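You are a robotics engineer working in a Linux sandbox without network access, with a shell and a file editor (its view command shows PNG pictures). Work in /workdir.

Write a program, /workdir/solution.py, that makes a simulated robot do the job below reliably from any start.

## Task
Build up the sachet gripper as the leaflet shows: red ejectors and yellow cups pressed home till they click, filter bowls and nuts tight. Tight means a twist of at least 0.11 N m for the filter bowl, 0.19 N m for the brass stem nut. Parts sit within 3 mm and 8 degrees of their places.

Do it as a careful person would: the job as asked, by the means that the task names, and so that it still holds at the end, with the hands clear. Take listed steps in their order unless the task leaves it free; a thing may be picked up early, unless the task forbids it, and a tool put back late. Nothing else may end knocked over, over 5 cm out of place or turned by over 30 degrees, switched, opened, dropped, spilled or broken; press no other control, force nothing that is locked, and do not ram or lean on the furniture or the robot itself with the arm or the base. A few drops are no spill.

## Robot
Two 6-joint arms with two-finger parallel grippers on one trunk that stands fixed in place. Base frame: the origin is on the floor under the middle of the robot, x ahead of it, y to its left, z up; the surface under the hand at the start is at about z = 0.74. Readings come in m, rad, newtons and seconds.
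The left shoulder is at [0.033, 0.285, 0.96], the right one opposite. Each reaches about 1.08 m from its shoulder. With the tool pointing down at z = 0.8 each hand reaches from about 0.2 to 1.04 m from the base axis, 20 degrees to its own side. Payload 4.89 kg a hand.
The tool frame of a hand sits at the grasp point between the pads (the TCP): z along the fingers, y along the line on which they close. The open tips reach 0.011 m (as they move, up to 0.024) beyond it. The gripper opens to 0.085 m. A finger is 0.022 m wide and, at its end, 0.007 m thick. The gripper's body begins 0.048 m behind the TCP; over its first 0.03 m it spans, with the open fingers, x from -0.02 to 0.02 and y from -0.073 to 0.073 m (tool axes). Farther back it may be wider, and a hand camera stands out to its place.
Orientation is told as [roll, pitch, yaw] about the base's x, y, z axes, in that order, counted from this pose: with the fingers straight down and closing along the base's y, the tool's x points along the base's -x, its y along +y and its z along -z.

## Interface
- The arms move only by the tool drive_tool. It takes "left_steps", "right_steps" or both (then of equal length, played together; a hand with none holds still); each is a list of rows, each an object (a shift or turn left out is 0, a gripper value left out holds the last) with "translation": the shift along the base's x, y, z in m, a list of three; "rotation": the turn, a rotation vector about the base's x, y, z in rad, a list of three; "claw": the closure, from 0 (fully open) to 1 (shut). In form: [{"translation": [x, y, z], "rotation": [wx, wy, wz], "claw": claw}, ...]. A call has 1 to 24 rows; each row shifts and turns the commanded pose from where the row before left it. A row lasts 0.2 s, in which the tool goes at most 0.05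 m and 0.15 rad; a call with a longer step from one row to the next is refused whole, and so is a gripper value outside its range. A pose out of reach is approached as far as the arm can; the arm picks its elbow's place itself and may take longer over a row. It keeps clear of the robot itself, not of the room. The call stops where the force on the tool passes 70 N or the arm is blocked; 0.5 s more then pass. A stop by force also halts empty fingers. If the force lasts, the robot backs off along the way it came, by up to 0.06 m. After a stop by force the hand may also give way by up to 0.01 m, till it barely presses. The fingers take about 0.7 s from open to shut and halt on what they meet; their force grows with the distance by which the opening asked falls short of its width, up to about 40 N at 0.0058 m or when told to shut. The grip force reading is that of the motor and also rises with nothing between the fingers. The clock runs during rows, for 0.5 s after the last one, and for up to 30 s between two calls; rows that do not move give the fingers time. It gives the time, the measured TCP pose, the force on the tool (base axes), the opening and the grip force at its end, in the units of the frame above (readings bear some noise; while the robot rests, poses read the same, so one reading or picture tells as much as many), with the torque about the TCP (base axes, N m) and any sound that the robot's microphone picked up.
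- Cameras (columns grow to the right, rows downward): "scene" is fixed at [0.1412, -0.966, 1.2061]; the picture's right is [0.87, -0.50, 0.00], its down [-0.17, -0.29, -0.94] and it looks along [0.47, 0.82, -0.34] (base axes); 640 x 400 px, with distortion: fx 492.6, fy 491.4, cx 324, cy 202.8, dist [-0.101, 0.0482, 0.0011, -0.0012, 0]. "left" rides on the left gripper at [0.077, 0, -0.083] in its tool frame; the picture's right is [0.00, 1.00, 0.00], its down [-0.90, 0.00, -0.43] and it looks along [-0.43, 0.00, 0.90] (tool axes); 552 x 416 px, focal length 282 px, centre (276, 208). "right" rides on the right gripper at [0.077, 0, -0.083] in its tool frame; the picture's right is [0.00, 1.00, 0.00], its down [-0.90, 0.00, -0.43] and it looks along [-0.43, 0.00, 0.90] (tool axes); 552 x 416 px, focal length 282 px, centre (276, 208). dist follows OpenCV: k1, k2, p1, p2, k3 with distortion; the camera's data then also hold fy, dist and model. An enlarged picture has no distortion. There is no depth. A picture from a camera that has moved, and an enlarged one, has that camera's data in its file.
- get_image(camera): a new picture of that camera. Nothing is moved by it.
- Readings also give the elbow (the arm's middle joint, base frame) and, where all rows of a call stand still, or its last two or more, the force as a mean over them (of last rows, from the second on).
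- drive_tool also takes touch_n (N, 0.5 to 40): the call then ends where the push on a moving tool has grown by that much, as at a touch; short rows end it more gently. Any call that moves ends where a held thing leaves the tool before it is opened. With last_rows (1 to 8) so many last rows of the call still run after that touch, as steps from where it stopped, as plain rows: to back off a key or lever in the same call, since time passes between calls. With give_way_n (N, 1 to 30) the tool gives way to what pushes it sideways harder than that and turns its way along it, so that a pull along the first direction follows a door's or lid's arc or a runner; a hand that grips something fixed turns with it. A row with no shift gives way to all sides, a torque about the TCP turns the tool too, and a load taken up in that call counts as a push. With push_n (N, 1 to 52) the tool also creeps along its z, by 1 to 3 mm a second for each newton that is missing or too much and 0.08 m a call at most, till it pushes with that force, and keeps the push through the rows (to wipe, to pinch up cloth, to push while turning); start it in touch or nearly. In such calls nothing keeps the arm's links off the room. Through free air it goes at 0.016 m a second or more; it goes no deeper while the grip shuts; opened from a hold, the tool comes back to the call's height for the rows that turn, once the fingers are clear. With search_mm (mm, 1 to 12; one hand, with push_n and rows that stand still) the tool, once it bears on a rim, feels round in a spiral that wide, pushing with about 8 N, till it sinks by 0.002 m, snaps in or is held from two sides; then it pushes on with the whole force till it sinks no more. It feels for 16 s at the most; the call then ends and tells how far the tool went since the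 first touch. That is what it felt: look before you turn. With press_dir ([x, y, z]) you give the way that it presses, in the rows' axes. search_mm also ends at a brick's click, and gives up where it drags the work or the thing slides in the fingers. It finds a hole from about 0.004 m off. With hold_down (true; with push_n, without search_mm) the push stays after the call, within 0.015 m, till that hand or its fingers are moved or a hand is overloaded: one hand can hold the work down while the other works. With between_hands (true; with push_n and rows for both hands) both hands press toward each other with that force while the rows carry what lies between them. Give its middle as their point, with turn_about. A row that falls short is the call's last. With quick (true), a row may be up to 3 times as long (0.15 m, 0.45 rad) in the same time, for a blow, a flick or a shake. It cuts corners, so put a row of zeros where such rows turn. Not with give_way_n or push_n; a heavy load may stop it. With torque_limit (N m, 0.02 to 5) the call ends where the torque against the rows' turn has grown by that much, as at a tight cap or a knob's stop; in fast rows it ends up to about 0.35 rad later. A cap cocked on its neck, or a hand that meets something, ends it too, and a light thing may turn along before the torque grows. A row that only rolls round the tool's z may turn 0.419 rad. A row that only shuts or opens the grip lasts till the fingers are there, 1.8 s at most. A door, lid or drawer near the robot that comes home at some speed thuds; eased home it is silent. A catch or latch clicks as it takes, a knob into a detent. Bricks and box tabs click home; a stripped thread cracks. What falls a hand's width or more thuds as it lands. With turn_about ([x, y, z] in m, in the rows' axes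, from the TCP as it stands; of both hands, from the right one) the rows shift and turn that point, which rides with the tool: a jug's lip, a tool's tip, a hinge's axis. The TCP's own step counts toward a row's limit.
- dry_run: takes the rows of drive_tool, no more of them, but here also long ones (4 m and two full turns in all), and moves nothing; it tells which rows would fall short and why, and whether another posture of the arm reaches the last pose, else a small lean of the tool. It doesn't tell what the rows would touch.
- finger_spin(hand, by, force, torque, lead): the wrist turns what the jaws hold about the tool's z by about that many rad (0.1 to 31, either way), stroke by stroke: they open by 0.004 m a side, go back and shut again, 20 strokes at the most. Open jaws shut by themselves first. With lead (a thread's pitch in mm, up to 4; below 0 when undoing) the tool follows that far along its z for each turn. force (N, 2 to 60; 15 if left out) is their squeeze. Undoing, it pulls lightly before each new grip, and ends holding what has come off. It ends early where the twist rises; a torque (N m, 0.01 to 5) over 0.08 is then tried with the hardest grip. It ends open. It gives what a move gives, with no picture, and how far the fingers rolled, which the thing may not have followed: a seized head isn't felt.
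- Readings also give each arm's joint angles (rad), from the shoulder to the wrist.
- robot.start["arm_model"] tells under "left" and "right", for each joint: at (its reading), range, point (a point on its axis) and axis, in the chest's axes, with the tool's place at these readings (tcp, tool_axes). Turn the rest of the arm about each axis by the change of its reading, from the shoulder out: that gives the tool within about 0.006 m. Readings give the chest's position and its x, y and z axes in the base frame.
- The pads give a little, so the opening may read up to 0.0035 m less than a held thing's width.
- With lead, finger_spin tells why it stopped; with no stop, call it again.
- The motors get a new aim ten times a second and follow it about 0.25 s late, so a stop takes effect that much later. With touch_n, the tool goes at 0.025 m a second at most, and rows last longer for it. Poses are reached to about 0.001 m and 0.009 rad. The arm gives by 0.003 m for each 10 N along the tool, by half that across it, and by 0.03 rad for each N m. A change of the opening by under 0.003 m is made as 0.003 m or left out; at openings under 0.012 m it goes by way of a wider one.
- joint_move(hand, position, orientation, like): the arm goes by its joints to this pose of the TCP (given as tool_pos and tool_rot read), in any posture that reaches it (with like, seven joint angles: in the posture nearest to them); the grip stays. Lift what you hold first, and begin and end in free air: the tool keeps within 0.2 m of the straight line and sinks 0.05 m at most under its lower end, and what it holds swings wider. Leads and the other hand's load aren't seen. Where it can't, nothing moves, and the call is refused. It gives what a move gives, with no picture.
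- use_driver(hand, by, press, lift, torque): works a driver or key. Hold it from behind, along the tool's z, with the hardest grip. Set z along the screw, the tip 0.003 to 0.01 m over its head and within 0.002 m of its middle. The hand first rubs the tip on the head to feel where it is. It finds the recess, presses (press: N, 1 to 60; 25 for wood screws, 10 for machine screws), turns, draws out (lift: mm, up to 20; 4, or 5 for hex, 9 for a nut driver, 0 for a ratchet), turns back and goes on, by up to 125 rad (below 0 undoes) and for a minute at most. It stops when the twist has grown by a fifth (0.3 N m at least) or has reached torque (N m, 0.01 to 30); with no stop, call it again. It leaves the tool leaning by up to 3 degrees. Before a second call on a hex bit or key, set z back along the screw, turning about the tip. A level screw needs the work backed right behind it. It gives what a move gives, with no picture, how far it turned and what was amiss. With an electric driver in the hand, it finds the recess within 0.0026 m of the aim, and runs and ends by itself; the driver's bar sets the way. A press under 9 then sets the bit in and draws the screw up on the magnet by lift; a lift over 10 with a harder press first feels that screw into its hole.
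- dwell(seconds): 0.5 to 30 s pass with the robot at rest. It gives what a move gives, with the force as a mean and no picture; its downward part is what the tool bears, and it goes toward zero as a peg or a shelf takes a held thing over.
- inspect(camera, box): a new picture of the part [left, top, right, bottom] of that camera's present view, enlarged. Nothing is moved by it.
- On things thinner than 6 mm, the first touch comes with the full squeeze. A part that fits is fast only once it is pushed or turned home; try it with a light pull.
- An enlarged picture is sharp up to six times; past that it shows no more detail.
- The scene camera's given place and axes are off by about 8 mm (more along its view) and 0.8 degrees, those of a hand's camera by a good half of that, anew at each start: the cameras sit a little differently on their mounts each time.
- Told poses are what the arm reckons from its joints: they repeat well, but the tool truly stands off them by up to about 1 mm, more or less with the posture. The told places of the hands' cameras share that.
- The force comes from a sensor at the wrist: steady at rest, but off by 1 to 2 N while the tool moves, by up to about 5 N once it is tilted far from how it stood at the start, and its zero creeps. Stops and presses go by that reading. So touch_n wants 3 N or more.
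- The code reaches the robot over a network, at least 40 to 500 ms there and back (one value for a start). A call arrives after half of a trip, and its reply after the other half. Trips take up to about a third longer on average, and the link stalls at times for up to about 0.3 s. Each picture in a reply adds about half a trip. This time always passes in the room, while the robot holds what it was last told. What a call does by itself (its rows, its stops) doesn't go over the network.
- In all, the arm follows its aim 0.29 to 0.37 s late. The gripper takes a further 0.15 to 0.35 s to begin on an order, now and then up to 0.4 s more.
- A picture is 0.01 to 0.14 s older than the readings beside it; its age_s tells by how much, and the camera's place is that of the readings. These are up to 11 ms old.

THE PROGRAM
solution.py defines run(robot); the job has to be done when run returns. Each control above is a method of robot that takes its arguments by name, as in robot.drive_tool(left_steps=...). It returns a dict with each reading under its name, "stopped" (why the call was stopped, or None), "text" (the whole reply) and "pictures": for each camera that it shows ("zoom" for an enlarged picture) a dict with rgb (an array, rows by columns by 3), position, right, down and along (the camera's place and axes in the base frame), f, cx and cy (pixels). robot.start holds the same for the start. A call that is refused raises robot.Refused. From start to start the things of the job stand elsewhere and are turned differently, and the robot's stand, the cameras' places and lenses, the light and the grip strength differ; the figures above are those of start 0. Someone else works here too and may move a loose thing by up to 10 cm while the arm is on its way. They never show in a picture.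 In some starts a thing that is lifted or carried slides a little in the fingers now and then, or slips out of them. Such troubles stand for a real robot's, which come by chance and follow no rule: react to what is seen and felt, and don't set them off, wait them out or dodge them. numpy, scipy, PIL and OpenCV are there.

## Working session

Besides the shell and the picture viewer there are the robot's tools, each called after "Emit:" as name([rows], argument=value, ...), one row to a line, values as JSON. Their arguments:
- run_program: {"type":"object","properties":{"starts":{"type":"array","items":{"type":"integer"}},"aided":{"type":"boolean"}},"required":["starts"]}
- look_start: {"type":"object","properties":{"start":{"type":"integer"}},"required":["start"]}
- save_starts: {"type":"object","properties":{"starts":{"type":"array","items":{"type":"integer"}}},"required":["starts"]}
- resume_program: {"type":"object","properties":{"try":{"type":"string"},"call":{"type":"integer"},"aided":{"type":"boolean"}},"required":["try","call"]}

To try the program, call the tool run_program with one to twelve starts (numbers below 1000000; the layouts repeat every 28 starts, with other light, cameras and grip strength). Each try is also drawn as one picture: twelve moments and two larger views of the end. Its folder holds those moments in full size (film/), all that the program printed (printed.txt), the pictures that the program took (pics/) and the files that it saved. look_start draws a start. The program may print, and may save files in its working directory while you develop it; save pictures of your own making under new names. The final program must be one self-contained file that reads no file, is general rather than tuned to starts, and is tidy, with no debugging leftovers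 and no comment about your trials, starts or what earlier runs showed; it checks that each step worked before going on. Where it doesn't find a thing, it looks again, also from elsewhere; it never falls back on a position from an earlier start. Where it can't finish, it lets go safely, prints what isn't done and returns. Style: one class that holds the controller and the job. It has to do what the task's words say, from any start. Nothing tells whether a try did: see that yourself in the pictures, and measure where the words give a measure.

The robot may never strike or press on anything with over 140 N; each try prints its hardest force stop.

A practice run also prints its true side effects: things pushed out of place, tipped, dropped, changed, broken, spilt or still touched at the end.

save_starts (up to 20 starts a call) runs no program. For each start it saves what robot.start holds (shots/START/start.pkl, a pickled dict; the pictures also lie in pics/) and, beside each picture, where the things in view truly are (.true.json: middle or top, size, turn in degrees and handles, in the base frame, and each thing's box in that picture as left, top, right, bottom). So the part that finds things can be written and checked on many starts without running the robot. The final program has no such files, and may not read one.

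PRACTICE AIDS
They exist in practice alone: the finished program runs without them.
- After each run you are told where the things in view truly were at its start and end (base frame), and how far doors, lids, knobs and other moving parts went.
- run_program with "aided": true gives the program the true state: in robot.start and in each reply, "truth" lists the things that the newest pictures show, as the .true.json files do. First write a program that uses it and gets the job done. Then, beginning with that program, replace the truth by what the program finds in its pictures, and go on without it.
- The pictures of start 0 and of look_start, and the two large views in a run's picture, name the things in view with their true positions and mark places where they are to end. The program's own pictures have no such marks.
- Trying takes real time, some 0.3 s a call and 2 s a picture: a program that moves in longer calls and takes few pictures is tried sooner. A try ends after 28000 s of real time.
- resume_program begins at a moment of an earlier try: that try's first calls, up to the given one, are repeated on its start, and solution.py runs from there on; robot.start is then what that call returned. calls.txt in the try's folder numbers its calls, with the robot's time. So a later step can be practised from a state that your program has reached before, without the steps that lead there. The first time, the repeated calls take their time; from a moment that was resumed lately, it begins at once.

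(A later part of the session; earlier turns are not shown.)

View /workdir/pics/m.png

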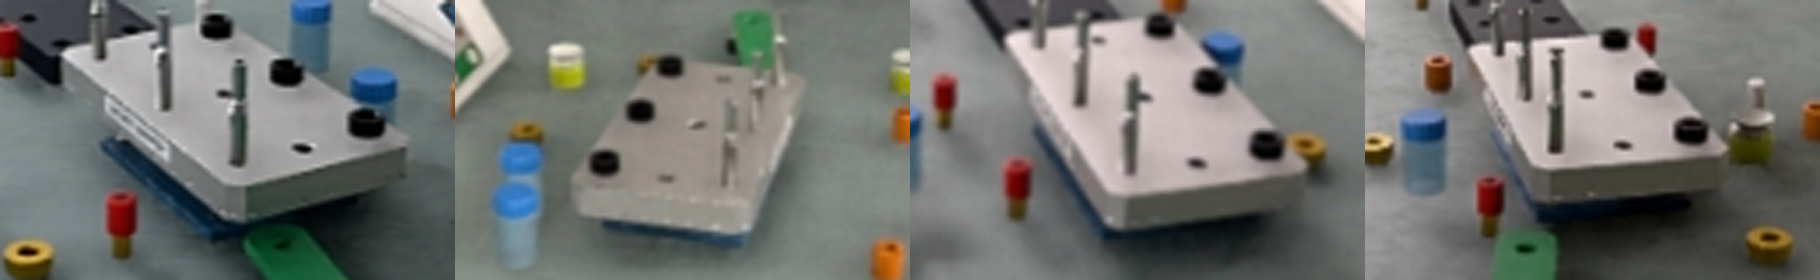

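```bash
cd /workdir && ls -la . src && wc -l src/*.py && cat mk.sh && cat src/a_head.py src/b_motion.py
```

```text
.:
total 192
drwxr-xr-x  8 agent agent  4096 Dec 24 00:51 .
drwxr-xr-x 22 root  root   4096 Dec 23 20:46 ..
drwxr-xr-x  2 agent agent  4096 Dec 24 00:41 __pycache__
-rw-r--r--  1 agent agent  2267 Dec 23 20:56 ba0.py
-rw-r--r--  1 agent agent   400 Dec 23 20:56 c0.npy
-rw-r--r--  1 agent agent  3268 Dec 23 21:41 dev.py
-rw-r--r--  1 agent agent  1373 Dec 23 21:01 lib.py
-rwxr-xr-x  1 agent agent   105 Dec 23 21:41 mk.sh
-rw-r--r--  1 agent agent   460 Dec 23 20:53 mont.py
-rw-r--r--  1 agent agent   637 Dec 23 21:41 off.py
drwxr-xr-x  2 agent agent  4096 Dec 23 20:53 pics
drwxr-xr-x 34 agent agent  4096 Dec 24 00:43 runs
-rw-r--r--  1 agent agent  2165 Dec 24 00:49 rv.py
drwxr-xr-x 36 agent agent  4096 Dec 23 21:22 shots
-rw-r--r--  1 agent agent   852 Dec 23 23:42 slides.py
-rw-r--r--  1 agent agent 63513 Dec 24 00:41 solution.py
drwxr-xr-x  2 agent agent  4096 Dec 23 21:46 src
drwxr-xr-x  3 agent agent  4096 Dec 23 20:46 start0
-rw-r--r--  1 agent agent  2148 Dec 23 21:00 t1.py
-rw-r--r--  1 agent agent   364 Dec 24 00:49 t10.py
-rw-r--r--  1 agent agent   385 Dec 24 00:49 t11.py
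-rw-r--r--  1 agent agent   921 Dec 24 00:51 t12.py
-rw-r--r--  1 agent agent  1652 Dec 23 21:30 t2.py
-rw-r--r--  1 agent agent  1167 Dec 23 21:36 t3.py
-rw-r--r--  1 agent agent  1948 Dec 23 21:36 t4.py
-rw-r--r--  1 agent agent   354 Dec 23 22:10 t5.py
-rw-r--r--  1 agent agent   710 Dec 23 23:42 t6.py
-rw-r--r--  1 agent agent   278 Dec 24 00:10 t7.py
-rw-r--r--  1 agent agent   811 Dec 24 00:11 t8.py
-rw-r--r--  1 agent agent   388 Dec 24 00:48 t9.py
-rw-r--r--  1 agent agent   221 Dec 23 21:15 truth.py
-rw-r--r--  1 agent agent  2531 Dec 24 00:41 x_drop.py
-rw-r--r--  1 agent agent   309 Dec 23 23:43 x_stat.py

src:
total 84
drwxr-xr-x 2 agent agent  4096 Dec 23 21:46 .
drwxr-xr-x 8 agent agent  4096 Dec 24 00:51 ..
-rw-r--r-- 1 agent agent  6485 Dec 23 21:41 a_head.py
-rw-r--r-- 1 agent agent  4726 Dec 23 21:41 b_motion.py
-rw-r--r-- 1 agent agent 10380 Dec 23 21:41 c_vision.py
-rw-r--r-- 1 agent agent  5187 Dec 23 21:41 d_block.py
-rw-r--r-- 1 agent agent  9493 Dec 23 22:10 e_parts.py
-rw-r--r-- 1 agent agent  8425 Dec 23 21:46 f_plan.py
-rw-r--r-- 1 agent agent 13018 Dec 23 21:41 g_job.py
  140 src/a_head.py
   99 src/b_motion.py
  191 src/c_vision.py
   89 src/d_block.py
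  167 src/e_parts.py
  145 src/f_plan.py
  279 src/g_job.py
 1110 total
#!/bin/bash
cd /workdir; cat src/*.py dev.py $1 > solution.py; python3 -m py_compile solution.py && date
"""Builds up the sachet gripper with two arms and their hand cameras.

The order is the leaflet's: ejectors, filter elements, filter bowls, spacer
sleeves, backing plate, stem nuts, cups.  Lengths are in m, angles in rad.
"""
from collections import namedtuple
from itertools import permutations
from types import SimpleNamespace

import cv2
import numpy as np
from scipy import ndimage
from scipy.optimize import least_squares
from scipy.spatial import KDTree
from scipy.spatial.transform import Rotation

BENCH = 0.74
BENCH_TINT = np.array([0.9, 1.0, 0.97], np.float32)
DECK = BENCH + 0.055                    # top of the manifold block
BLOCK = np.array([0.06, 0.11, 0.022])   # half depth, half length, thickness
PITCH, ROW = 0.085, 0.042               # between stations, between rows
MARKS = np.array([(x, k * PITCH, z) for k in (-1, 0, 1)        # bosses and holes
                  for x, z in ((ROW, 0.005), (0, -0.0005))])
STEM, STEM_RADIUS = 0.06, 0.005
PLATE_HALF, PLATE_REST = 0.108, 0.012   # half length, height of its rests

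CLEAR = DECK + 0.09                     # what travels stays above this height
HOVER = CLEAR + 0.03
OPEN, TIP = 0.085, 0.024                # widest gap, fingertips beyond the TCP
REACH = (0.27, 0.86)                    # easy range from an arm's first axis
LENS = np.array([0.077, 0.0, -0.083])   # the hand camera in the tool frame, and its axes
LENS_AXES = np.array([[0, -0.9028, -0.43], [1, 0, 0], [0, -0.43, 0.9028]])
WRIST = 2.85                            # roll used to either side
DOWN = np.diag([-1.0, 1.0, -1.0])
UP = np.array([0.0, 0.0, 1.0])
SIDE = {"left": 1.0, "right": -1.0}

# hue: of its colour (None: white); band: the coloured stretch above its foot;
# grip: fingertips above its foot; row: where it goes on the block;
# entry, rest, seat: its foot above the deck where it meets its counterpart,
# where it stops under a light push, and when it is home.
Kind = namedtuple("Kind", "name hue radius height band grip row entry rest seat lead torque",
                  defaults=(0.0, 0.0))
EJECTOR = Kind("ejector", 2, 0.008, 0.036, (0.016, 0.036), 0.021, 0, 0.0, -0.004, -0.016)
FILTER = Kind("filter element", None, 0.006, 0.036, (0.0, 0.036), 0.018, 1, 0.01, 0.0, 0.0)
BOWL = Kind("filter bowl", 210, 0.0145, 0.05, (0.038, 0.05), 0.033, 1, 0.036, 0.006, 0.0,
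            0.002, 0.22)
SLEEVE = Kind("spacer sleeve", 26, 0.01, 0.022, (0.0, 0.022), 0.006, -1, STEM, 0.0, 0.0)
PLATE = Kind("backing plate", 146, 0.017, 0.008, (0.0, 0.008), 0.0, -1, STEM, 0.022, 0.022)
NUT = Kind("stem nut", 45, 0.013, 0.014, (0.003, 0.014), 0.0045, -1, STEM, 0.039, 0.03,
           0.0015, 0.33)
CUP = Kind("cup", 67, 0.014, 0.03, (0.0, 0.03), 0.004, -1, STEM, 0.058, 0.046)
STEPS = (EJECTOR, FILTER, BOWL, SLEEVE, PLATE, NUT, CUP)


class SachetGripperJob:
    """The controller and the job."""

    class GiveUp(Exception):
        """The job cannot be finished."""

    def __init__(self, robot):
        self.robot = robot
        self.state = dict(robot.start)
        chest = np.array(robot.start["chest position"])
        self.pivot = {hand: chest + robot.start["arm_model"][hand]["point"][0] for hand in SIDE}
        self.mount = {hand: np.zeros(7) for hand in SIDE}   # shift, turn, focal error
        self.pitch = {hand: 0.0 for hand in SIDE}
        self.tint = {}
        self.sites = {}         # hand -> the block's x, y, yaw as that hand sees it
        self.leaflet = np.zeros((0, 2))     # points along its foot
        self.clutter = np.zeros((0, 2))
        self.loose = []
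        self.done = []          # (kind, station)
        self.active = None
        self.load = None

    # ---------------------------------------------------------------- geometry

    @staticmethod
    def turn(yaw, pitch=0.0):
        return Rotation.from_euler("yz", [pitch, yaw]).as_matrix()

    @staticmethod
    def wrap(angle, period=2 * np.pi):
        return (angle + period / 2) % period - period / 2

    @staticmethod
    def cylinder(radius, low, high):
        angle = np.linspace(0, 2 * np.pi, 40, endpoint=False)
        ring = radius * np.c_[np.cos(angle), np.sin(angle), 0 * angle]
        return np.vstack([ring + low * UP, ring + high * UP])

    @staticmethod
    def slab(half_x, half_y, low, high, corner=0.008):
        rim = [(half_x - corner, half_y), (half_x, half_y - corner)]
        return np.array([(i * x, j * y, z) for x, y in rim for i in (1, -1) for j in (1, -1)
                         for z in (low, high)])

    def shapes(self, kind):
        """Convex outlines of a part about its foot, with -1 for holes."""
        if kind is PLATE:
            hole = self.cylinder(0.005, kind.height, kind.height)
            return [(self.slab(PLATE_HALF, kind.radius, *kind.band), 1)] + [
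                (hole + [k * PITCH, 0, 0], -1) for k in (-1, 0, 1)]
        body = [(self.cylinder(kind.radius, *kind.band), 1)]
        if kind is FILTER:
            body.append((self.cylinder(0.0056, kind.height, kind.height), 1))
        return body

    def site(self, hand):
        return self.sites.get(hand, next(iter(self.sites.values())))

    def on_block(self, site, points):
        """Block coordinates (origin on the deck's middle) to base coordinates."""
        return np.asarray(points) @ self.turn(site[2]).T + [site[0], site[1], DECK]

    def in_block(self, site, points):
        return (np.asarray(points)[..., :2] - site[:2]) @ self.turn(site[2])[:2, :2]

    def block_distance(self, hand, points):
        outside = np.abs(self.in_block(self.site(hand), points)) - BLOCK[:2]
        return np.linalg.norm(np.maximum(outside, 0), axis=-1)

    def station(self, hand, kind, index):
        return self.on_block(self.site(hand), [kind.row * ROW, index * PITCH, kind.seat])

    def fitted(self, hand):
        """Point sets of the block and all that stands on it."""
        site = self.site(hand)
        solids = [self.slab(*BLOCK[:2], -BLOCK[2], 0)]
        for index in (-1, 0, 1):
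            solids.append(self.cylinder(STEM_RADIUS, 0, STEM) + [-ROW, index * PITCH, 0])
            solids.append(self.cylinder(0.01, 0, 0.01) + [ROW, index * PITCH, 0])
        for kind, index in self.done:
            solid = (self.slab(kind.radius, PLATE_HALF, 0, kind.height) if kind is PLATE
                     else self.cylinder(kind.radius, 0, kind.height))
            solids.append(solid + [kind.row * ROW, index * PITCH, kind.seat])
        return [self.on_block(site, solid) for solid in solids]

    # ------------------------------------------------------------------ motion

    def tcp(self, hand):
        return np.array(self.state[hand + "_tool_pos"], float)

    def axes(self, hand):
        return Rotation.from_euler("xyz", self.state[hand + "_tool_rot"]).as_matrix() @ DOWN

    def gap(self, hand):
        return self.state[hand + "_finger_gap"]

    def heading(self, hand, point, pitch=0.0, yaw=0.0):
        """The tool's yaw at that point with the wrist in the middle of its range."""
        dx, dy, _ = point + 0.242 * self.turn(yaw, pitch)[:, 2] - self.pivot[hand]
        return np.arctan2(dy, dx) + SIDE[hand] * np.arcsin(min(0.134 / np.hypot(dx, dy), 1))

    def yaw(self, hand):
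        """The tool's yaw, counted on past half a turn as the wrist is wound."""
        joints = self.state[hand + "_joint angles"]
        wound = SIDE[hand] * (joints[6] - joints[0])
        return wound + self.wrap(self.state[hand + "_tool_rot"][2] - wound)

    def reaches(self, hand, point, pitch=0.0, yaw=0.0):
        """Whether the elbow is neither stretched out nor folded up at that pose."""
        back = self.turn(yaw, pitch)[:, 2]
        ahead, aside, _ = self.turn(self.heading(hand, point, pitch, yaw)).T
        link = np.cross(aside, back)
        wrist = point + 0.242 * back - 0.1 * link / np.linalg.norm(link) - self.pivot[hand]
        return wrist @ ahead > 0.13 and np.hypot(wrist @ ahead, wrist[2]) < 0.803

    def within_reach(self, hand, point):
        arm = (point - self.pivot[hand]) * [1, 1, 0]
        length = np.linalg.norm(arm)
        return point + arm * (np.clip(length, *REACH) / length - 1)

    def drive(self, hand, rows, **options):
        """Plays rows; a stop or a sound in any of its calls is in the reply."""
        text = ""
        for first in range(0, len(rows), 24):
            reply = self.robot.drive_tool(**{hand + "_steps": rows[first:first + 24]}, **options)
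            self.state.update(reply)
            text += reply["text"]
            if reply["stopped"]:
                break
        return SimpleNamespace(stopped=reply["stopped"], text=text)

    @staticmethod
    def claw(gap):
        return {"claw": float(np.clip(1 - gap / OPEN, 0, 1))}

    def move(self, hand, *points, yaw=None, pitch=None, gap=None, step=0.048, **options):
        """Straight lines through the points; the tool turns on the last of them."""
        at, axes = self.tcp(hand), self.axes(hand)
        begin = np.array([self.yaw(hand), self.state[hand + "_tool_rot"][1]])
        self.pitch[hand] = self.pitch[hand] if pitch is None else pitch
        swing = np.array([begin[0] if yaw is None else yaw, self.pitch[hand]]) - begin
        rows = []
        for number, point in enumerate(points, 1):
            last = number == len(points)
            count = int(max(1, np.ceil(np.linalg.norm(point - at) / step),
                            last * np.ceil(np.linalg.norm(swing) / 0.135)))
            for k in range(1, count + 1):
                aim = self.turn(*(begin + last * swing * k / count)) @ DOWN
                rows.append({"translation": ((point - at) / count).tolist(),
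                             "rotation": Rotation.from_matrix(aim @ axes.T).as_rotvec().tolist()})
                axes = aim
            rows += [] if last else [{}]
            at = np.asarray(point, float)
        if gap is not None:
            rows[-count].update(self.claw(gap))
        return self.drive(hand, rows, **options)

    def travel(self, hand, point, yaw=None, pitch=0.0, gap=None):
        """Goes to a point over the top of everything, with the other arm out of the way."""
        if self.active not in (None, hand):
            self.park(self.active)
        self.active = hand
        point, at = np.asarray(point, float), self.tcp(hand)
        yaw = self.yaw(hand) if yaw is None else yaw
        middle = self.heading(hand, point, pitch, yaw)
        yaw = np.clip(yaw, middle - WRIST, middle + WRIST)
        level = min(point[2], HOVER + 0.03)
        if at[2] < level - 0.012:
            self.move(hand, np.r_[at[:2], level])
        self.move(hand, point, yaw=yaw, pitch=pitch, gap=gap)
        if np.linalg.norm(self.tcp(hand) - point) > 0.01:
            self.move(hand, point, yaw=yaw, pitch=pitch)
        return np.linalg.norm(self.tcp(hand) - point) < 0.01

    def park(self, hand):
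        self.active = hand
        self.travel(hand, [0.45, 0.55 * SIDE[hand], HOVER + 0.06])
        self.active = None

    def roll(self, hand, angle, step, before=(), **options):
        count = int(np.ceil(abs(angle) / step))
        return self.drive(hand, [*before] + [{"rotation": [0, 0, angle / count]}] * count,
                          **options)
```

```bash
cd /workdir && cat src/c_vision.py src/d_block.py
```

```text
    # ---------------------------------------------------------------- pictures

    def view(self, hand, picture):
        return SimpleNamespace(
            hand=hand, picture=picture, scores={}, level=None, tcp=self.tcp(hand),
            axes=self.axes(hand), gap=self.gap(hand),
            rgb=cv2.GaussianBlur(picture["rgb"].astype(np.float32), (0, 0), 0.7))

    def photograph(self, hand):
        return self.view(hand, self.robot.get_image(camera=hand)["pictures"][hand])

    def close_up(self, hand, points, least=150):
        """An enlarged picture that holds the points."""
        whole = self.view(hand, self.robot.start["pictures"][hand])
        pixels = self.project(whole, points)
        low, high = pixels.min(0), pixels.max(0)
        frame = np.array(whole.rgb.shape[1::-1])
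        size = frame * np.clip(max((high - low + 30) / frame), least / frame[0], 1)
        corner = np.clip((low + high - size) / 2, 0, frame - size)
        box = [int(value) for value in (*corner, *(corner + size))]
        return self.view(hand, self.robot.inspect(camera=hand, box=box)["pictures"]["zoom"])

    def camera(self, view, mount=None):
        mount = self.mount[view.hand] if mount is None else mount
        axes = view.axes @ LENS_AXES
        return (view.tcp + view.axes @ LENS + axes @ mount[:3],
                axes @ cv2.Rodrigues(mount[3:6])[0], view.picture["f"] * (1 + mount[6]),
                np.array([view.picture["cx"], view.picture["cy"]]) - 0.5)

    def project(self, view, points, mount=None):
        place, axes, focal, centre = self.camera(view, mount)
        seen = (np.asarray(points) - place) @ axes
        return centre + focal * seen[..., :2] / np.maximum(seen[..., 2:], 0.005)

    def on_level(self, view, pixels, height):
        place, axes, focal, centre = self.camera(view)
        flat = (np.asarray(pixels, float) - centre) / focal
        rays = np.concatenate([flat, np.ones_like(flat[..., :1])], -1) @ axes.T
        return place + rays * (height - place[2]) / np.minimum(rays[..., 2:], -0.01)

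    def pixel_size(self, view, point):
        place, axes, focal, _ = self.camera(view)
        return max((point - place) @ axes[:, 2], 0.02) / focal

    def ground(self, view, height=BENCH):
        rows, columns = np.indices(view.rgb.shape[:2])
        return self.on_level(view, np.stack([columns, rows], -1), height)

    def silhouette(self, view, solids, grow=0):
        mask = np.zeros(view.rgb.shape[:2], np.uint8)
        for solid in solids:
            pixels = np.clip(self.project(view, solid), -5000, 5000).round().astype(np.int32)
            cv2.fillConvexPoly(mask, cv2.convexHull(pixels), 1)
        return cv2.dilate(mask, np.ones((2 * grow + 1,) * 2, np.uint8)) > 0

    def fingers(self, view, grow=0):
        """Where the hand's own fingers are in the picture."""
        half = view.gap / 2
        tip = self.tip(view.gap)
        pad = [(x, y, z) for x in (-0.011, 0.011) for y, z in (
            (half, tip), (half + 0.008, tip), (half, tip - 0.04), (half + 0.02, tip - 0.04))]
        link = [(x, y, z) for x in (-0.02, 0.02) for y, z in (
            (half, tip - 0.038), (half + 0.032, tip - 0.045), (0.008, -0.07), (0.075, -0.07))]
        solids = [np.array(part) * [1, side, 1] @ view.axes.T + view.tcp
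                  for part in (pad, link) for side in (1, -1)]
        return self.silhouette(view, solids, grow)

    @staticmethod
    def tip(gap):
        """How far the fingertips reach beyond the TCP; they swing on an arc."""
        return np.sqrt(0.0575 ** 2 - (gap / 2 - 0.0055) ** 2) - 0.033

    def balance(self, views):
        """Takes each camera's colour cast from the bench, which fills most of a wide view."""
        for hand in SIDE:
            colours = []
            for view in (view for view in views if view.hand == hand):
                spot = self.ground(view)[::4, ::4]
                bench = (np.abs(spot[..., 0] - 0.52) < 0.27) & (np.abs(spot[..., 1] + 0.1) < 0.45)
                colour = view.rgb[::4, ::4][bench & ~self.fingers(view, 4)[::4, ::4]]
                colours.append(colour / np.maximum(colour[:, 1:2], 1))
            self.tint[hand] = (np.median(np.vstack(colours), 0) / BENCH_TINT).astype(np.float32)

    def colours(self, view):
        """Hue, saturation, and brightness as a multiple of the bench's."""
        if view.level is None:
            rgb = view.rgb / self.tint[view.hand]
            soft = cv2.GaussianBlur(rgb, (0, 0), 2) + 1
            off = np.linalg.norm(soft / soft[..., 1:2] - BENCH_TINT, axis=-1)
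            bench = (off < 0.05) & (soft[..., 1] > 35)
            view.level = np.median(soft[..., 1][bench if bench.mean() > 0.03 else off >= 0])
            share = (bench & (soft[..., 1] > 0.7 * view.level)).astype(np.float32)
            local = [cv2.blur(cv2.blur(layer, (61, 61)), (61, 61))
                     for layer in (share * soft[..., 1], share)]
            local = (local[0] + 0.02 * view.level) / (local[1] + 0.02)
            view.hue = cv2.cvtColor(rgb / 512, cv2.COLOR_RGB2HSV)[..., 0]
            view.vivid = (rgb.max(-1) - rgb.min(-1)) / (rgb.max(-1) + 0.15 * view.level)
            view.bright = rgb.mean(-1) / (local * BENCH_TINT.mean())
            view.warm = (rgb[..., 0] + 10) / (rgb[..., 1] + 10)
            view.bench = (off < 0.06) & (view.bright < 1.25) | (view.bright < 0.6)
        return view

    def score(self, view, kind):
        """How much each pixel looks like that kind of part, from 0 to about 1."""
        if kind not in view.scores:
            self.colours(view)
            bright = view.bright + 0.05
            if kind is FILTER:
                middle = self.on_level(view, np.array(bright.shape[::-1]) / [2, 3], BENCH + 0.03)
                size = int(0.02 / self.pixel_size(view, middle)) | 1
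                bright /= np.clip(cv2.morphologyEx(cv2.blur(bright, (3, 3)), cv2.MORPH_OPEN,
                                                   np.ones((size, size))) + 0.08, 0.75, 1.1)
            white = np.clip(np.log(bright) / 0.55 + 3 * (view.warm - 0.92), -0.3, 1.6)
            white = np.where(view.vivid < 0.25, white, 0)
            if kind is FILTER:
                score = white
            else:
                width = 10 if kind in (SLEEVE, NUT) else 17
                off = self.wrap(view.hue - kind.hue, 360) / width
                score = np.minimum(view.vivid / 0.7, 1.1) * np.exp(-off ** 4)
                if kind is CUP:
                    view.yellow = score
                    score = np.maximum(score, np.clip(white, 0, 1))
            view.scores[kind] = score.astype(np.float32)
        return view.scores[kind]

    @staticmethod
    def sample(image, pixels):
        return ndimage.map_coordinates(image, [pixels[..., 1], pixels[..., 0]], order=1,
                                       mode="constant", cval=np.nan)

    def edges(self, view, score, hidden, solid, sign, span):
        """Walks round a solid's outline and finds the nearest falling edge across it."""
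        hull = cv2.convexHull(self.project(view, solid).astype(np.float32))[:, 0].astype(float)
        sides = np.roll(hull, -1, 0) - hull
        lengths = np.linalg.norm(sides, axis=1) + 1e-9
        ends = np.cumsum(lengths)
        count = int(np.clip(ends[-1] / 4, 24, 120))
        along = (np.arange(count) + 0.5) * ends[-1] / count
        side = np.searchsorted(ends, along)
        spots = hull[side] + sides[side] * (1 - (ends[side] - along) / lengths[side])[:, None]
        normals = sides[side][:, ::-1] * [1, -1] / lengths[side][:, None]
        normals *= np.sign(((spots - hull.mean(0)) * normals).sum(1))[:, None]
        offsets = np.arange(-span - 3, span + 3.01, 0.5)
        profile = self.sample(score, spots[:, None] + offsets[:, None] * normals[:, None])
        shown = ~np.isnan(profile).any(1) & (self.sample(hidden, spots) < 0.5)
        slope = -sign * ndimage.gaussian_filter1d(np.nan_to_num(profile), 2.5, order=1) * 10
        best = np.argmax((slope * np.exp(-(offsets / (1.5 * span)) ** 2))[:, 5:-5], 1) + 5
        before, peak, after = (slope[np.arange(count), best + k] for k in (-1, 0, 1))
        fine = np.clip(0.5 * (after - before) / np.maximum(2 * peak - before - after, 1e-6), -1, 1)
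        reach = (spots * normals).sum(1) + offsets[best] + 0.5 * fine
        weight = np.where(peak > 0.12, np.sqrt(np.clip(peak / 0.6, 0, 1)), 0)
        return normals[shown], reach[shown], weight[shown]

    def fit(self, view, score, shapes, pose, guess, slack, hidden=None, span=0.004):
        """Fits outlines to the edges of a score picture.

        pose(parameters) gives foot and axes; slack is how far each parameter may stray.
        Returns the parameters and the share of the visible outline that agrees.
        """
        hidden = np.float32(self.fingers(view) if hidden is None else hidden)
        guess = np.array(guess, float)
        pixel = self.pixel_size(view, pose(guess)[0])
        unit = max(0.0003 / pixel, 0.5)

        def solids(parameters):
            foot, axes = pose(parameters[:-1])
            return [points @ axes.T + foot for points, _ in shapes]

        def misses(parameters):
            return np.concatenate([
                reach - (normals @ self.project(view, solid).T).max(1, initial=-1e9)
                - sign * parameters[-1] for solid, (normals, reach, _), (_, sign)
                in zip(solids(parameters), found, shapes)]) / unit

        def cost(parameters):
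            miss = misses(parameters)
            return np.r_[weight * np.sign(miss) * np.sqrt(np.log1p(miss ** 2)),
                         (parameters[:-1] - guess) / slack, 2 * parameters[-1] / unit]

        parameters = np.r_[guess, 0.0]
        for share in (1, 0.5, 0.3):
            found = [self.edges(view, score, hidden, solid, sign, max(share * span / pixel, 2))
                     for solid, (_, sign) in zip(solids(parameters), shapes)]
            weight = np.concatenate([edge[2] for edge in found])
            if np.count_nonzero(weight) < 8:
                return guess, 0.0
            parameters = least_squares(cost, parameters, x_scale=np.r_[slack * np.ones(len(guess)), 5],
                                       method="lm", max_nfev=60, xtol=1e-4, ftol=1e-4).x
        return parameters[:-1], float(np.mean((np.abs(misses(parameters)) < 2.2) & (weight > 0)))

    # ------------------------------------------------- the block and the cameras

    def spot_block(self, view):
        """The block's x, y, yaw from its pattern of dark bosses and holes, or None."""
        grey = view.rgb.mean(-1)
        size = int(0.036 / self.pixel_size(view, self.on_level(view, [276, 100], DECK))) | 1
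        around = cv2.morphologyEx(grey, cv2.MORPH_CLOSE, np.ones((size, size), np.uint8))
        dark = (grey < 0.55 * around) & (around > self.colours(view).level) & (view.vivid < 0.4)
        _, _, stats, middles = cv2.connectedComponentsWithStats(dark.astype(np.uint8))
        spots = self.on_level(view, middles[1:], DECK + 0.003)
        widths = np.sqrt(stats[1:, 4] * 4 / np.pi) * [self.pixel_size(view, p) for p in spots]
        bosses = spots[(widths > 0.015) & (widths < 0.03), :2]
        holes = spots[(widths > 0.006) & (widths < 0.015), :2]
        for one, other in permutations(bosses, 2):
            line, middle = other - one, (one + other) / 2
            if abs(np.linalg.norm(line) - 2 * PITCH) > 0.012:
                continue
            yaw = np.arctan2(-line[0], line[1])
            site = np.r_[middle - ROW * np.array([np.cos(yaw), np.sin(yaw)]), yaw]
            wanted = self.on_block(site, [[0, k * PITCH, 0] for k in (-1, 0, 1)])[:, :2]
            hits = sum(np.any(np.linalg.norm(holes - p, axis=1) < 0.006) for p in wanted)
            if hits >= 2 and np.linalg.norm(bosses - middle, axis=1).min() < 0.006:
                return site
        return None

    def landmarks(self, view, site):
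        """The pixels of those bosses and holes that show clearly, by their number."""
        score = -np.clip(view.rgb.mean(-1) / np.percentile(view.rgb.mean(-1), 85), 0, 1)
        boss, hole = self.cylinder(0.01, -0.005, 0.005), self.cylinder(0.0058, 0, 0)
        found = {}
        for number, mark in enumerate(self.on_block(site, MARKS)):
            shape = [(boss if MARKS[number, 0] else hole, 1)]
            xy, quality = self.fit(view, score, shape, self.standing(mark[2]), mark[:2], 0.01)
            if quality > 0.7:
                found[number] = self.project(view, np.r_[xy, mark[2]])
        return found

    def solve_mount(self, hand, views, sites):
        """Finds how the camera sits on the hand, and the block, from views all round it."""
        spread = np.r_[[0.006] * 3, [0.015] * 3, 0.002, [9.0] * 3, [0.0003] * 12]

        def misses(unknown):
            # Light shifts each mark a little, alike in all views: the last 12 unknowns.
            marks = MARKS + np.c_[unknown[10:].reshape(6, 2), np.zeros(6)]
            points = self.on_block(unknown[7:10], marks)
            return np.concatenate([
                (self.project(view, points[list(found)], unknown[:7]) - list(found.values()))
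                .ravel() * self.pixel_size(view, points[2]) for view, found in marked]) / 0.0003

        def cost(unknown, robust):
            miss = misses(unknown)
            return np.r_[np.sign(miss) * np.sqrt(np.log1p(miss ** 2)) if robust else miss,
                         unknown / spread]

        unknown = np.r_[self.mount[hand], np.mean(sites, 0), np.zeros(12)]
        for _ in range(2):
            marked = [(view, self.landmarks(view, site)) for view, site in zip(views, sites)]
            marked = [(view, found) for view, found in marked if len(found) >= 3]
            if len(marked) < 4:
                return False
            for robust in (False, True):
                unknown = least_squares(cost, unknown, x_scale=0.01, args=(robust,)).x
            self.mount[hand], sites = unknown[:7], [unknown[7:10]] * len(views)
        self.sites[hand] = unknown[7:10]
        self.trace("mount", hand, unknown[:10], np.std(misses(unknown)), len(misses(unknown)) // 2)
        return np.median(np.abs(misses(unknown))) < 2

    def calibrate(self, hand, views):
        """Photographs the block from several heights and sides; views are wide ones to add."""
        seen = [(view, self.spot_block(view)) for view in views if view.hand == hand]
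        seen = [(view, site) for view, site in seen if site is not None]
        rounds = (((0.0, 0.07, 0.0), (0.0, 0.0, 1.4), (0.0, 0.02, 2.7), (0.0, 0.0, -1.4),
                   (0.0, 0.02, -2.7), (-0.05, 0.0, 0.0), (0.05, 0.0, 0.0)),
                  ((0.0, 0.06, -2.0), (0.03, 0.04, -0.7), (-0.03, 0.04, 0.7), (0.0, 0.06, 2.0)))
        for poses in rounds:
            for aside, height, roll in poses:
                site = self.site(hand)
                point = self.within_reach(
                    hand, self.on_block(site, [ROW / 2, aside, HOVER - DECK + height]))
                self.travel(hand, point, gap=OPEN)
                self.roll(hand, self.heading(hand, point) + roll - self.yaw(hand), 0.41)
                view = self.close_up(hand, self.on_block(
                    site, self.slab(0.035, 0.1, 0, 0.01) + [ROW / 2, 0, 0]))
                found = self.spot_block(view)
                seen.append((view, site if found is None else found))
            if self.solve_mount(hand, *zip(*seen)):
                return
        raise self.GiveUp(f"the {hand} camera does not show the block clearly")
```

```bash
cd /workdir && cat src/e_parts.py src/f_plan.py
```

```text
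    # ------------------------------------------------------------- loose parts

    def standing(self, height):
        """The pose of an upright part from its x, y and, where it matters, yaw."""
        return lambda p: (np.r_[p[:2], height], self.turn(p[2]) if len(p) > 2 else np.eye(3))

    @staticmethod
    def floor(kind):
        return BENCH + PLATE_REST if kind is PLATE else BENCH

    def hidden(self, view):
        """Where something stands between the camera and the bench."""
        grow = int(0.002 / self.pixel_size(view, np.r_[view.tcp[:2], DECK])) + 1
        return self.fingers(view, 2) | self.silhouette(view, self.fitted(view.hand), grow)

    def in_work_area(self, hand, points):
        offset = np.asarray(points)[..., :2] - self.site(hand)[:2]
        inside = (np.abs(offset[..., 1] + 0.03) < 0.52) & (np.abs(offset[..., 0]) < 0.38)
        if len(self.leaflet):
            foot = np.interp(points[..., 1], self.leaflet[:, 1], self.leaflet[:, 0], 9, 9)
            inside &= points[..., 0] < foot
        return inside

    def measure(self, view, kind, guess, height=None, hidden=None, span=0.004):
        """Fits an upright part near the guess; says also how well it fills its outline."""
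        pose = self.standing(self.floor(kind) if height is None else height)
        hidden = self.hidden(view) if hidden is None else hidden
        score, shapes = self.score(view, kind), self.shapes(kind)
        slack = np.array([0.01, 0.01, 0.1][:len(guess)])
        place, quality = self.fit(view, score, shapes, pose, guess, slack, hidden, span)
        foot, axes = pose(place)
        solid = shapes[0][0] @ axes.T + foot
        pixel = self.pixel_size(view, foot)
        inner = self.silhouette(view, [solid])
        near, far = (self.silhouette(view, [solid], int(d / pixel) + k)
                     for d, k in ((0.001, 1), (0.003, 3)))
        area = cv2.contourArea(cv2.convexHull(self.project(view, solid).astype(np.float32)))
        within, ring = score[inner & ~hidden] > 0.35, far & ~near & ~hidden
        return SimpleNamespace(
            kind=kind, place=place, foot=foot, axes=axes, quality=quality, pixel=pixel, mask=near,
            shown=min(within.size / max(area, 1), 1), cover=within.sum() / max(within.size, 1),
            spill=np.sum(score[ring] > 0.45) / max(ring.sum(), 1),
            free=np.sum(view.bench[ring]) / max(ring.sum(), 1))

    def plate_guess(self, view, mask):
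        """Centre line of the green patch; along it, the shift at which the holes agree."""
        height = self.floor(PLATE) + PLATE.height
        points = self.on_level(view, np.argwhere(mask)[:, ::-1], height)[:, :2]
        middle = points.mean(0)
        way = np.linalg.eigh(np.cov(points.T))[1][:, 1]
        along = (points - middle) @ way
        across = (points - middle) @ [-way[1], way[0]]
        shifts = np.arange(-0.1, 0.1, 0.001)
        misfit = [np.mean(np.abs(along - s) > PLATE_HALF) + 10 * np.mean(
            np.hypot(self.wrap(along - s, PITCH), across) < 0.004) for s in shifts]
        return np.r_[middle + shifts[np.argmin(misfit)] * way, np.arctan2(way[1], way[0])]

    def detect(self, view, kind, hidden, allowed):
        """The parts of one kind that stand on the bench in this picture."""
        score = self.score(view, kind)
        mask = (score > (0.6 if kind is FILTER else 0.45)) & ~hidden & allowed
        found = []
        count, labels, stats, middles = cv2.connectedComponentsWithStats(mask.astype(np.uint8))
        for label in range(1, count):
            pixel = self.pixel_size(view, self.on_level(view, middles[label], BENCH + kind.height))
            disc = np.pi * (kind.radius / pixel) ** 2
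            blob = labels == label if 0.3 * disc < stats[label, 4] < 20 * disc else None
            for _ in range(3):
                if blob is None or blob.sum() < (2 if kind is PLATE else 0.3) * disc:
                    break
                if kind is PLATE:
                    guesses = [self.plate_guess(view, blob)]
                else:
                    filled = cv2.GaussianBlur(score * blob, (0, 0), 0.8 * kind.radius / pixel)
                    peak = np.unravel_index(filled.argmax(), filled.shape)[::-1]
                    guesses = [self.on_level(view, peak, BENCH + height)[:2]
                               for height in (np.mean(kind.band), kind.height)]
                part = max((self.measure(view, kind, guess, hidden=hidden, span=0.006)
                            for guess in guesses), key=lambda part: part.quality + part.cover)
                blob = blob & ~part.mask
                part.sure = (part.quality * part.shown * min(part.cover / 0.7, 1)
                             * (1 - part.spill) * min(part.free / 0.5, 1))
                self.trace("candidate", view, part)
                if part.sure > 0.45 and part.cover > 0.3 and part.spill < 0.35:
                    found.append(part)
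        return found

    def note(self, view, kinds=STEPS):
        """Brings the list of loose parts up to date with a wide picture."""
        hidden = self.hidden(view)
        allowed = self.in_work_area(view.hand, self.ground(view, BENCH + 0.02))
        taken = np.zeros_like(hidden)
        for kind in (kind for kind in (PLATE, BOWL, EJECTOR, SLEEVE, CUP, NUT, FILTER)
                     if kind in kinds):
            seen = self.detect(view, kind, hidden, allowed & ~taken)
            known = [part for part in self.loose if part.kind is kind]
            for part in seen:
                taken |= part.mask
                part.worth = part.sure ** 2 / part.pixel
                twin = min(known, default=None, key=lambda k: np.linalg.norm(k.foot - part.foot))
                if twin is not None and (kind is PLATE
                                         or np.linalg.norm(twin.foot - part.foot) < 0.015):
                    known = [other for other in known if other is not twin]
                    if part.worth > 0.5 * twin.worth:
                        vars(twin).update(vars(part))
                else:
                    self.loose.append(part)
            for part in known:
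                spot = self.silhouette(view, [self.shapes(kind)[0][0] @ part.axes.T + part.foot], 2)
                if spot.any() and not (spot[[0, -1]].any() or spot[:, [0, -1]].any()) \
                        and np.mean(hidden[spot]) < 0.1 \
                        and np.mean(self.score(view, kind)[spot] > 0.4) < 0.04:
                    self.forget(part)

    def forget(self, part):
        self.loose = [other for other in self.loose if other is not part]

    def map_surroundings(self, views):
        """Finds the leaflet's foot and the low, dark things that fingers have to miss."""
        foot, clutter = {}, []
        for view in views:
            hidden = self.hidden(self.colours(view))
            ground = self.ground(view)
            offset = self.in_block(self.site(view.hand), ground)
            paper = ((view.bright > 1.2) & (view.vivid < 0.2) & ~hidden & (offset[..., 0] > 0.1)
                     & (np.abs(offset[..., 1]) < 0.35))
            count, labels, stats, _ = cv2.connectedComponentsWithStats(paper.astype(np.uint8))
            for label in np.flatnonzero(stats[1:, 4] > 400) + 1:
                x, y, _ = ground[labels == label].T
                for strip in np.unique(np.round(y / 0.01)) if np.ptp(y) > 0.09 else ():
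                    nearest = x[np.round(y / 0.01) == strip].min()
                    foot[strip * 0.01] = min(nearest, foot.get(strip * 0.01, 9))
            dark = (view.bright < 0.42) & ~self.fingers(view, 12) & ~hidden
            dark = cv2.morphologyEx(dark.astype(np.uint8), cv2.MORPH_OPEN, np.ones((5, 5))) > 0
            clutter.append(self.on_level(view, np.argwhere(dark)[:, ::-1], BENCH + 0.012)[:, :2])
        self.clutter = np.unique((np.vstack(clutter) / 0.004).round(), axis=0) * 0.004
        if len(foot) > 8:
            y, x = np.array(sorted(foot.items())).T
            slope, level = max(((s, c) for s in np.arange(-0.3, 0.3, 0.02) for c in x - s * y),
                               key=lambda line: np.sum(np.abs(x - np.polyval(line, y)) < 0.005))
            on = y[np.abs(x - slope * y - level) < 0.008]
            y = np.arange(on.min() - 0.005, on.max() + 0.01, 0.005)
            self.leaflet = np.c_[slope * y + level, y]

    def survey(self):
        views = [self.view(hand, self.robot.start["pictures"][hand]) for hand in SIDE]
        for hand, spots in (("left", ((0.72, 0.24), (0.38, 0.24))),
                            ("right", ((0.38, -0.36), (0.72, -0.36), (0.58, -0.1)))):
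            for spot in spots:
                self.travel(hand, [*spot, 1.07], 0.0, gap=OPEN)
                views.append(self.photograph(hand))
        self.balance(views)
        further = iter([(x, y) for x in (0.45, 0.68) for y in (-0.25, 0.0)])
        seen = [self.spot_block(view) for view in views]
        while all(site is None for site in seen):
            spot = next(further, None)
            if spot is None:
                raise self.GiveUp("the block was not found")
            self.travel("right", [*spot, 1.0], 0.0)
            seen.append(self.spot_block(self.photograph("right")))
        self.sites["right"] = next(site for site in reversed(seen) if site is not None)
        for hand in ("right", "left"):
            self.calibrate(hand, views)
        self.map_surroundings(views)
        for view in views:
            self.note(view)

    # ------------------------------------------------------------ room to grasp

    @staticmethod
    def shell(solid):
        """Points all over the sides of an upright convex solid."""
        hull = cv2.convexHull(solid[:, :2].astype(np.float32))[:, 0].astype(float)
        hull = np.vstack([hull, hull[:1]])
        run = np.r_[0, np.cumsum(np.linalg.norm(np.diff(hull, axis=0), axis=1))]
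        along = np.arange(0, run[-1], 0.003)
        rim = np.c_[np.interp(along, run, hull[:, 0]), np.interp(along, run, hull[:, 1])]
        levels = np.arange(solid[:, 2].max(), solid[:, 2].min() - 0.001, -0.011)
        return np.vstack([np.c_[rim, np.full(len(rim), level)] for level in levels])

    def body(self, kind, foot, axes):
        solid = (self.slab(PLATE_HALF, kind.radius, 0, kind.height) if kind is PLATE
                 else self.cylinder(kind.radius, 0, kind.height))
        return solid @ axes.T + foot

    def obstacles(self, hand, skip=None):
        solids = self.fitted(hand) + [self.body(part.kind, part.foot, part.axes)
                                      for part in self.loose if part is not skip]
        leaning = [np.c_[self.leaflet + [0.3 * rise, 0], np.full(len(self.leaflet), BENCH + rise)]
                   for rise in np.arange(0, 0.22, 0.01)]
        low = self.clutter
        if skip is not None:    # shadows and bores are dark too, and the plate has its rests
            local = np.abs((low - skip.foot[:2]) @ skip.axes[:2, :2])
            low = low[(local[:, 1] > skip.kind.radius + 0.012 * (skip.kind is PLATE) + 0.004)
                      | (local[:, 0] > (PLATE_HALF if skip.kind is PLATE else skip.kind.radius))]
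        return np.vstack([self.shell(solid) for solid in solids] + leaning
                         + [np.c_[low, np.full(len(low), BENCH + 0.014)]])

    def clearance(self, points, tips, axes, gap):
        """The least distance from the points to the hand, as it comes in along its own z."""
        half = gap / 2
        boxes = np.array([  # x from, x to, y to either side, from this far behind the tips on
            (-0.011, 0.011, half + 0.009, 0.0), (-0.011, 0.011, half + 0.016, 0.015),
            (-0.014, 0.014, half + 0.033, 0.034), (-0.02, 0.02, half + 0.02, 0.038),
            (-0.02, 0.02, 0.073, 0.06), (-0.039, 0.039, 0.045, 0.09), (0.04, 0.105, 0.02, 0.087)])
        x, y, z = ((points - tips) @ axes).T[:, :, None]
        out = np.stack([np.maximum(boxes[:, 0] - x, x - boxes[:, 1]), np.abs(y) - boxes[:, 2],
                        boxes[:, 3] + z])
        apart = np.where((out > 0).any(0), np.linalg.norm(np.maximum(out, 0), axis=0), out.max(0))
        return apart.min(initial=1.0)

    def wound(self, hand, point, pitch, yaw):
        """That yaw as the wrist takes it at the point; None beyond the wrist's range."""
        middle = self.heading(hand, point, pitch, yaw)
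        roll = self.wrap(yaw - middle)
        return middle + roll if abs(roll) < WRIST - 0.6 * abs(pitch) ** 2 else None

    def plan_grasp(self, hand, part):
        """The roomiest way for that hand to take a part; the tool leans only where it must."""
        kind = part.kind
        points = self.obstacles(hand, part)
        points = points[np.linalg.norm(points[:, :2] - part.foot[:2], axis=1) < 0.19]
        if kind is PLATE:
            ways = [(part.place[2] + flip, 0.0, shift) for flip in (0, np.pi)
                    for shift in (0, 0.02, -0.02, 0.035, -0.035)]
        else:
            ways = [(yaw, pitch, 0.0) for pitch in (0.0, -0.2, 0.2, -0.4, 0.4)
                    for yaw in np.arange(36) * np.pi / 18]
        best = None
        for yaw, pitch, shift in ways:
            handicap = (3 + 2 * abs(pitch)) * (pitch != 0) + 30 * abs(shift)
            if best is not None and handicap > best.cost:
                continue
            axes = self.turn(yaw, pitch) @ DOWN
            depth = (kind.height - kind.grip) / 2
            tips = part.foot + (kind.grip + depth) * UP + depth * axes[:, 2] + shift * part.axes[:, 0]
            tips[2] = max(tips[2], BENCH + 0.003 + 0.011 * abs(np.sin(pitch)))
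            tcp = tips - TIP * axes[:, 2]
            start = tcp + axes[:, 2] * (CLEAR - tips[2]) / axes[2, 2]
            yaw = self.wound(hand, tcp, pitch, yaw)
            if yaw is None or not all(self.reaches(hand, p, pitch, yaw) for p in (tcp, start)):
                continue
            sight = part.foot + 0.04 * self.turn(yaw) @ [-1, 0, 0]
            handicap += 0.15 * abs(yaw - self.yaw(hand)) + 1.5 * (
                kind is not PLATE and self.block_distance(hand, sight) < 0.012)
            for play in (0.018, 0.009):
                gap = 2 * kind.radius + play
                room = self.clearance(points, tips, axes, gap)
                cost = (handicap + 0.7 * (play < 0.01) + 150 * max(0.012 - room, 0)
                        + 1500 * max(0.004 - room, 0))
                if best is None or cost < best.cost:
                    best = SimpleNamespace(cost=cost, room=room, yaw=yaw, pitch=pitch, gap=gap,
                                           along=axes[:, 2], offset=tcp - part.foot, start=start)
        return best

    def plan_release(self, hand, foot, yaws):
        """The yaw, of those given, at which the hand has room to let its load go at foot."""
        load, best = self.load, (np.inf, None)
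        points = self.obstacles(hand)
        apart = np.linalg.norm(points[:, :2] - foot[:2], axis=1)
        points = points[(apart < 0.19) & (apart > load.kind.radius + 0.002)]
        for yaw in yaws:
            axes = self.turn(yaw, load.pitch) @ DOWN
            tcp = foot - axes @ load.foot
            yaw = self.wound(hand, tcp, load.pitch, yaw)
            if yaw is not None and all(self.reaches(hand, tcp + rise * UP, load.pitch, yaw)
                                       for rise in (0, CLEAR - foot[2])):
                room = self.clearance(points, tcp + TIP * axes[:, 2], axes,
                                      2 * load.kind.radius + 0.01)
                best = min(best, (0.15 * abs(yaw - self.yaw(hand)) + 1500 * max(0.004 - room, 0)
                                  + 150 * max(0.012 - room, 0), yaw))
        return best

    def serves(self, hand, kind, point):
        return self.reaches(hand, np.r_[point[:2], CLEAR + kind.grip + TIP])

    def choose(self, kind, stations):
        """The next part, hand and station, such that the rest go as directly as they can."""
        parts = sorted((part for part in self.loose if part.kind is kind),
                       key=lambda part: -part.sure)[:len(stations)]
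        grasps = {(number, hand): self.plan_grasp(hand, part)
                  for number, part in enumerate(parts) for hand in SIDE}

        def way(number, index):
            return min((grasp.cost + 0.5 * (hand != self.active) + np.linalg.norm(
                parts[number].foot - self.station(hand, kind, index))
                + 4 * (not grasp.pitch and not self.serves(hand, kind, self.station(hand, kind, index))),
                number, hand, index) if grasp else (1e3, number, hand, index)
                for (key, hand), grasp in grasps.items() if key == number)

        plan = min(([way(*pair) for pair in enumerate(order)]
                    for order in permutations(stations, len(parts))),
                   key=lambda ways: sum(entry[0] for entry in ways))
        _, number, hand, index = min(plan)
        return parts[number], hand, index

    def free_spots(self, hand, kind, index):
        """Empty places on the bench from which some hand can take a part to that station."""
        takers = [other for other in SIDE
                  if self.serves(other, kind, self.station(other, kind, index))]
        points = self.obstacles(hand)[:, :2]
        spots = []
        for x in np.arange(-0.24, 0.17, 0.02):
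            for y in np.arange(-0.36, 0.3, 0.02):
                spot = self.on_block(self.site(hand), [x, y, BENCH - DECK])
                if self.block_distance(hand, spot) > 0.05 and any(
                        np.allclose(self.within_reach(other, spot), spot) for other in takers):
                    room = np.linalg.norm(points - spot[:2], axis=1).min()
                    spots.append((np.linalg.norm(spot - self.tcp(hand))
                                  + 15 * max(0.07 - room, 0), spot))
        return [spot for _, spot in sorted(spots, key=lambda entry: entry[0])]
```

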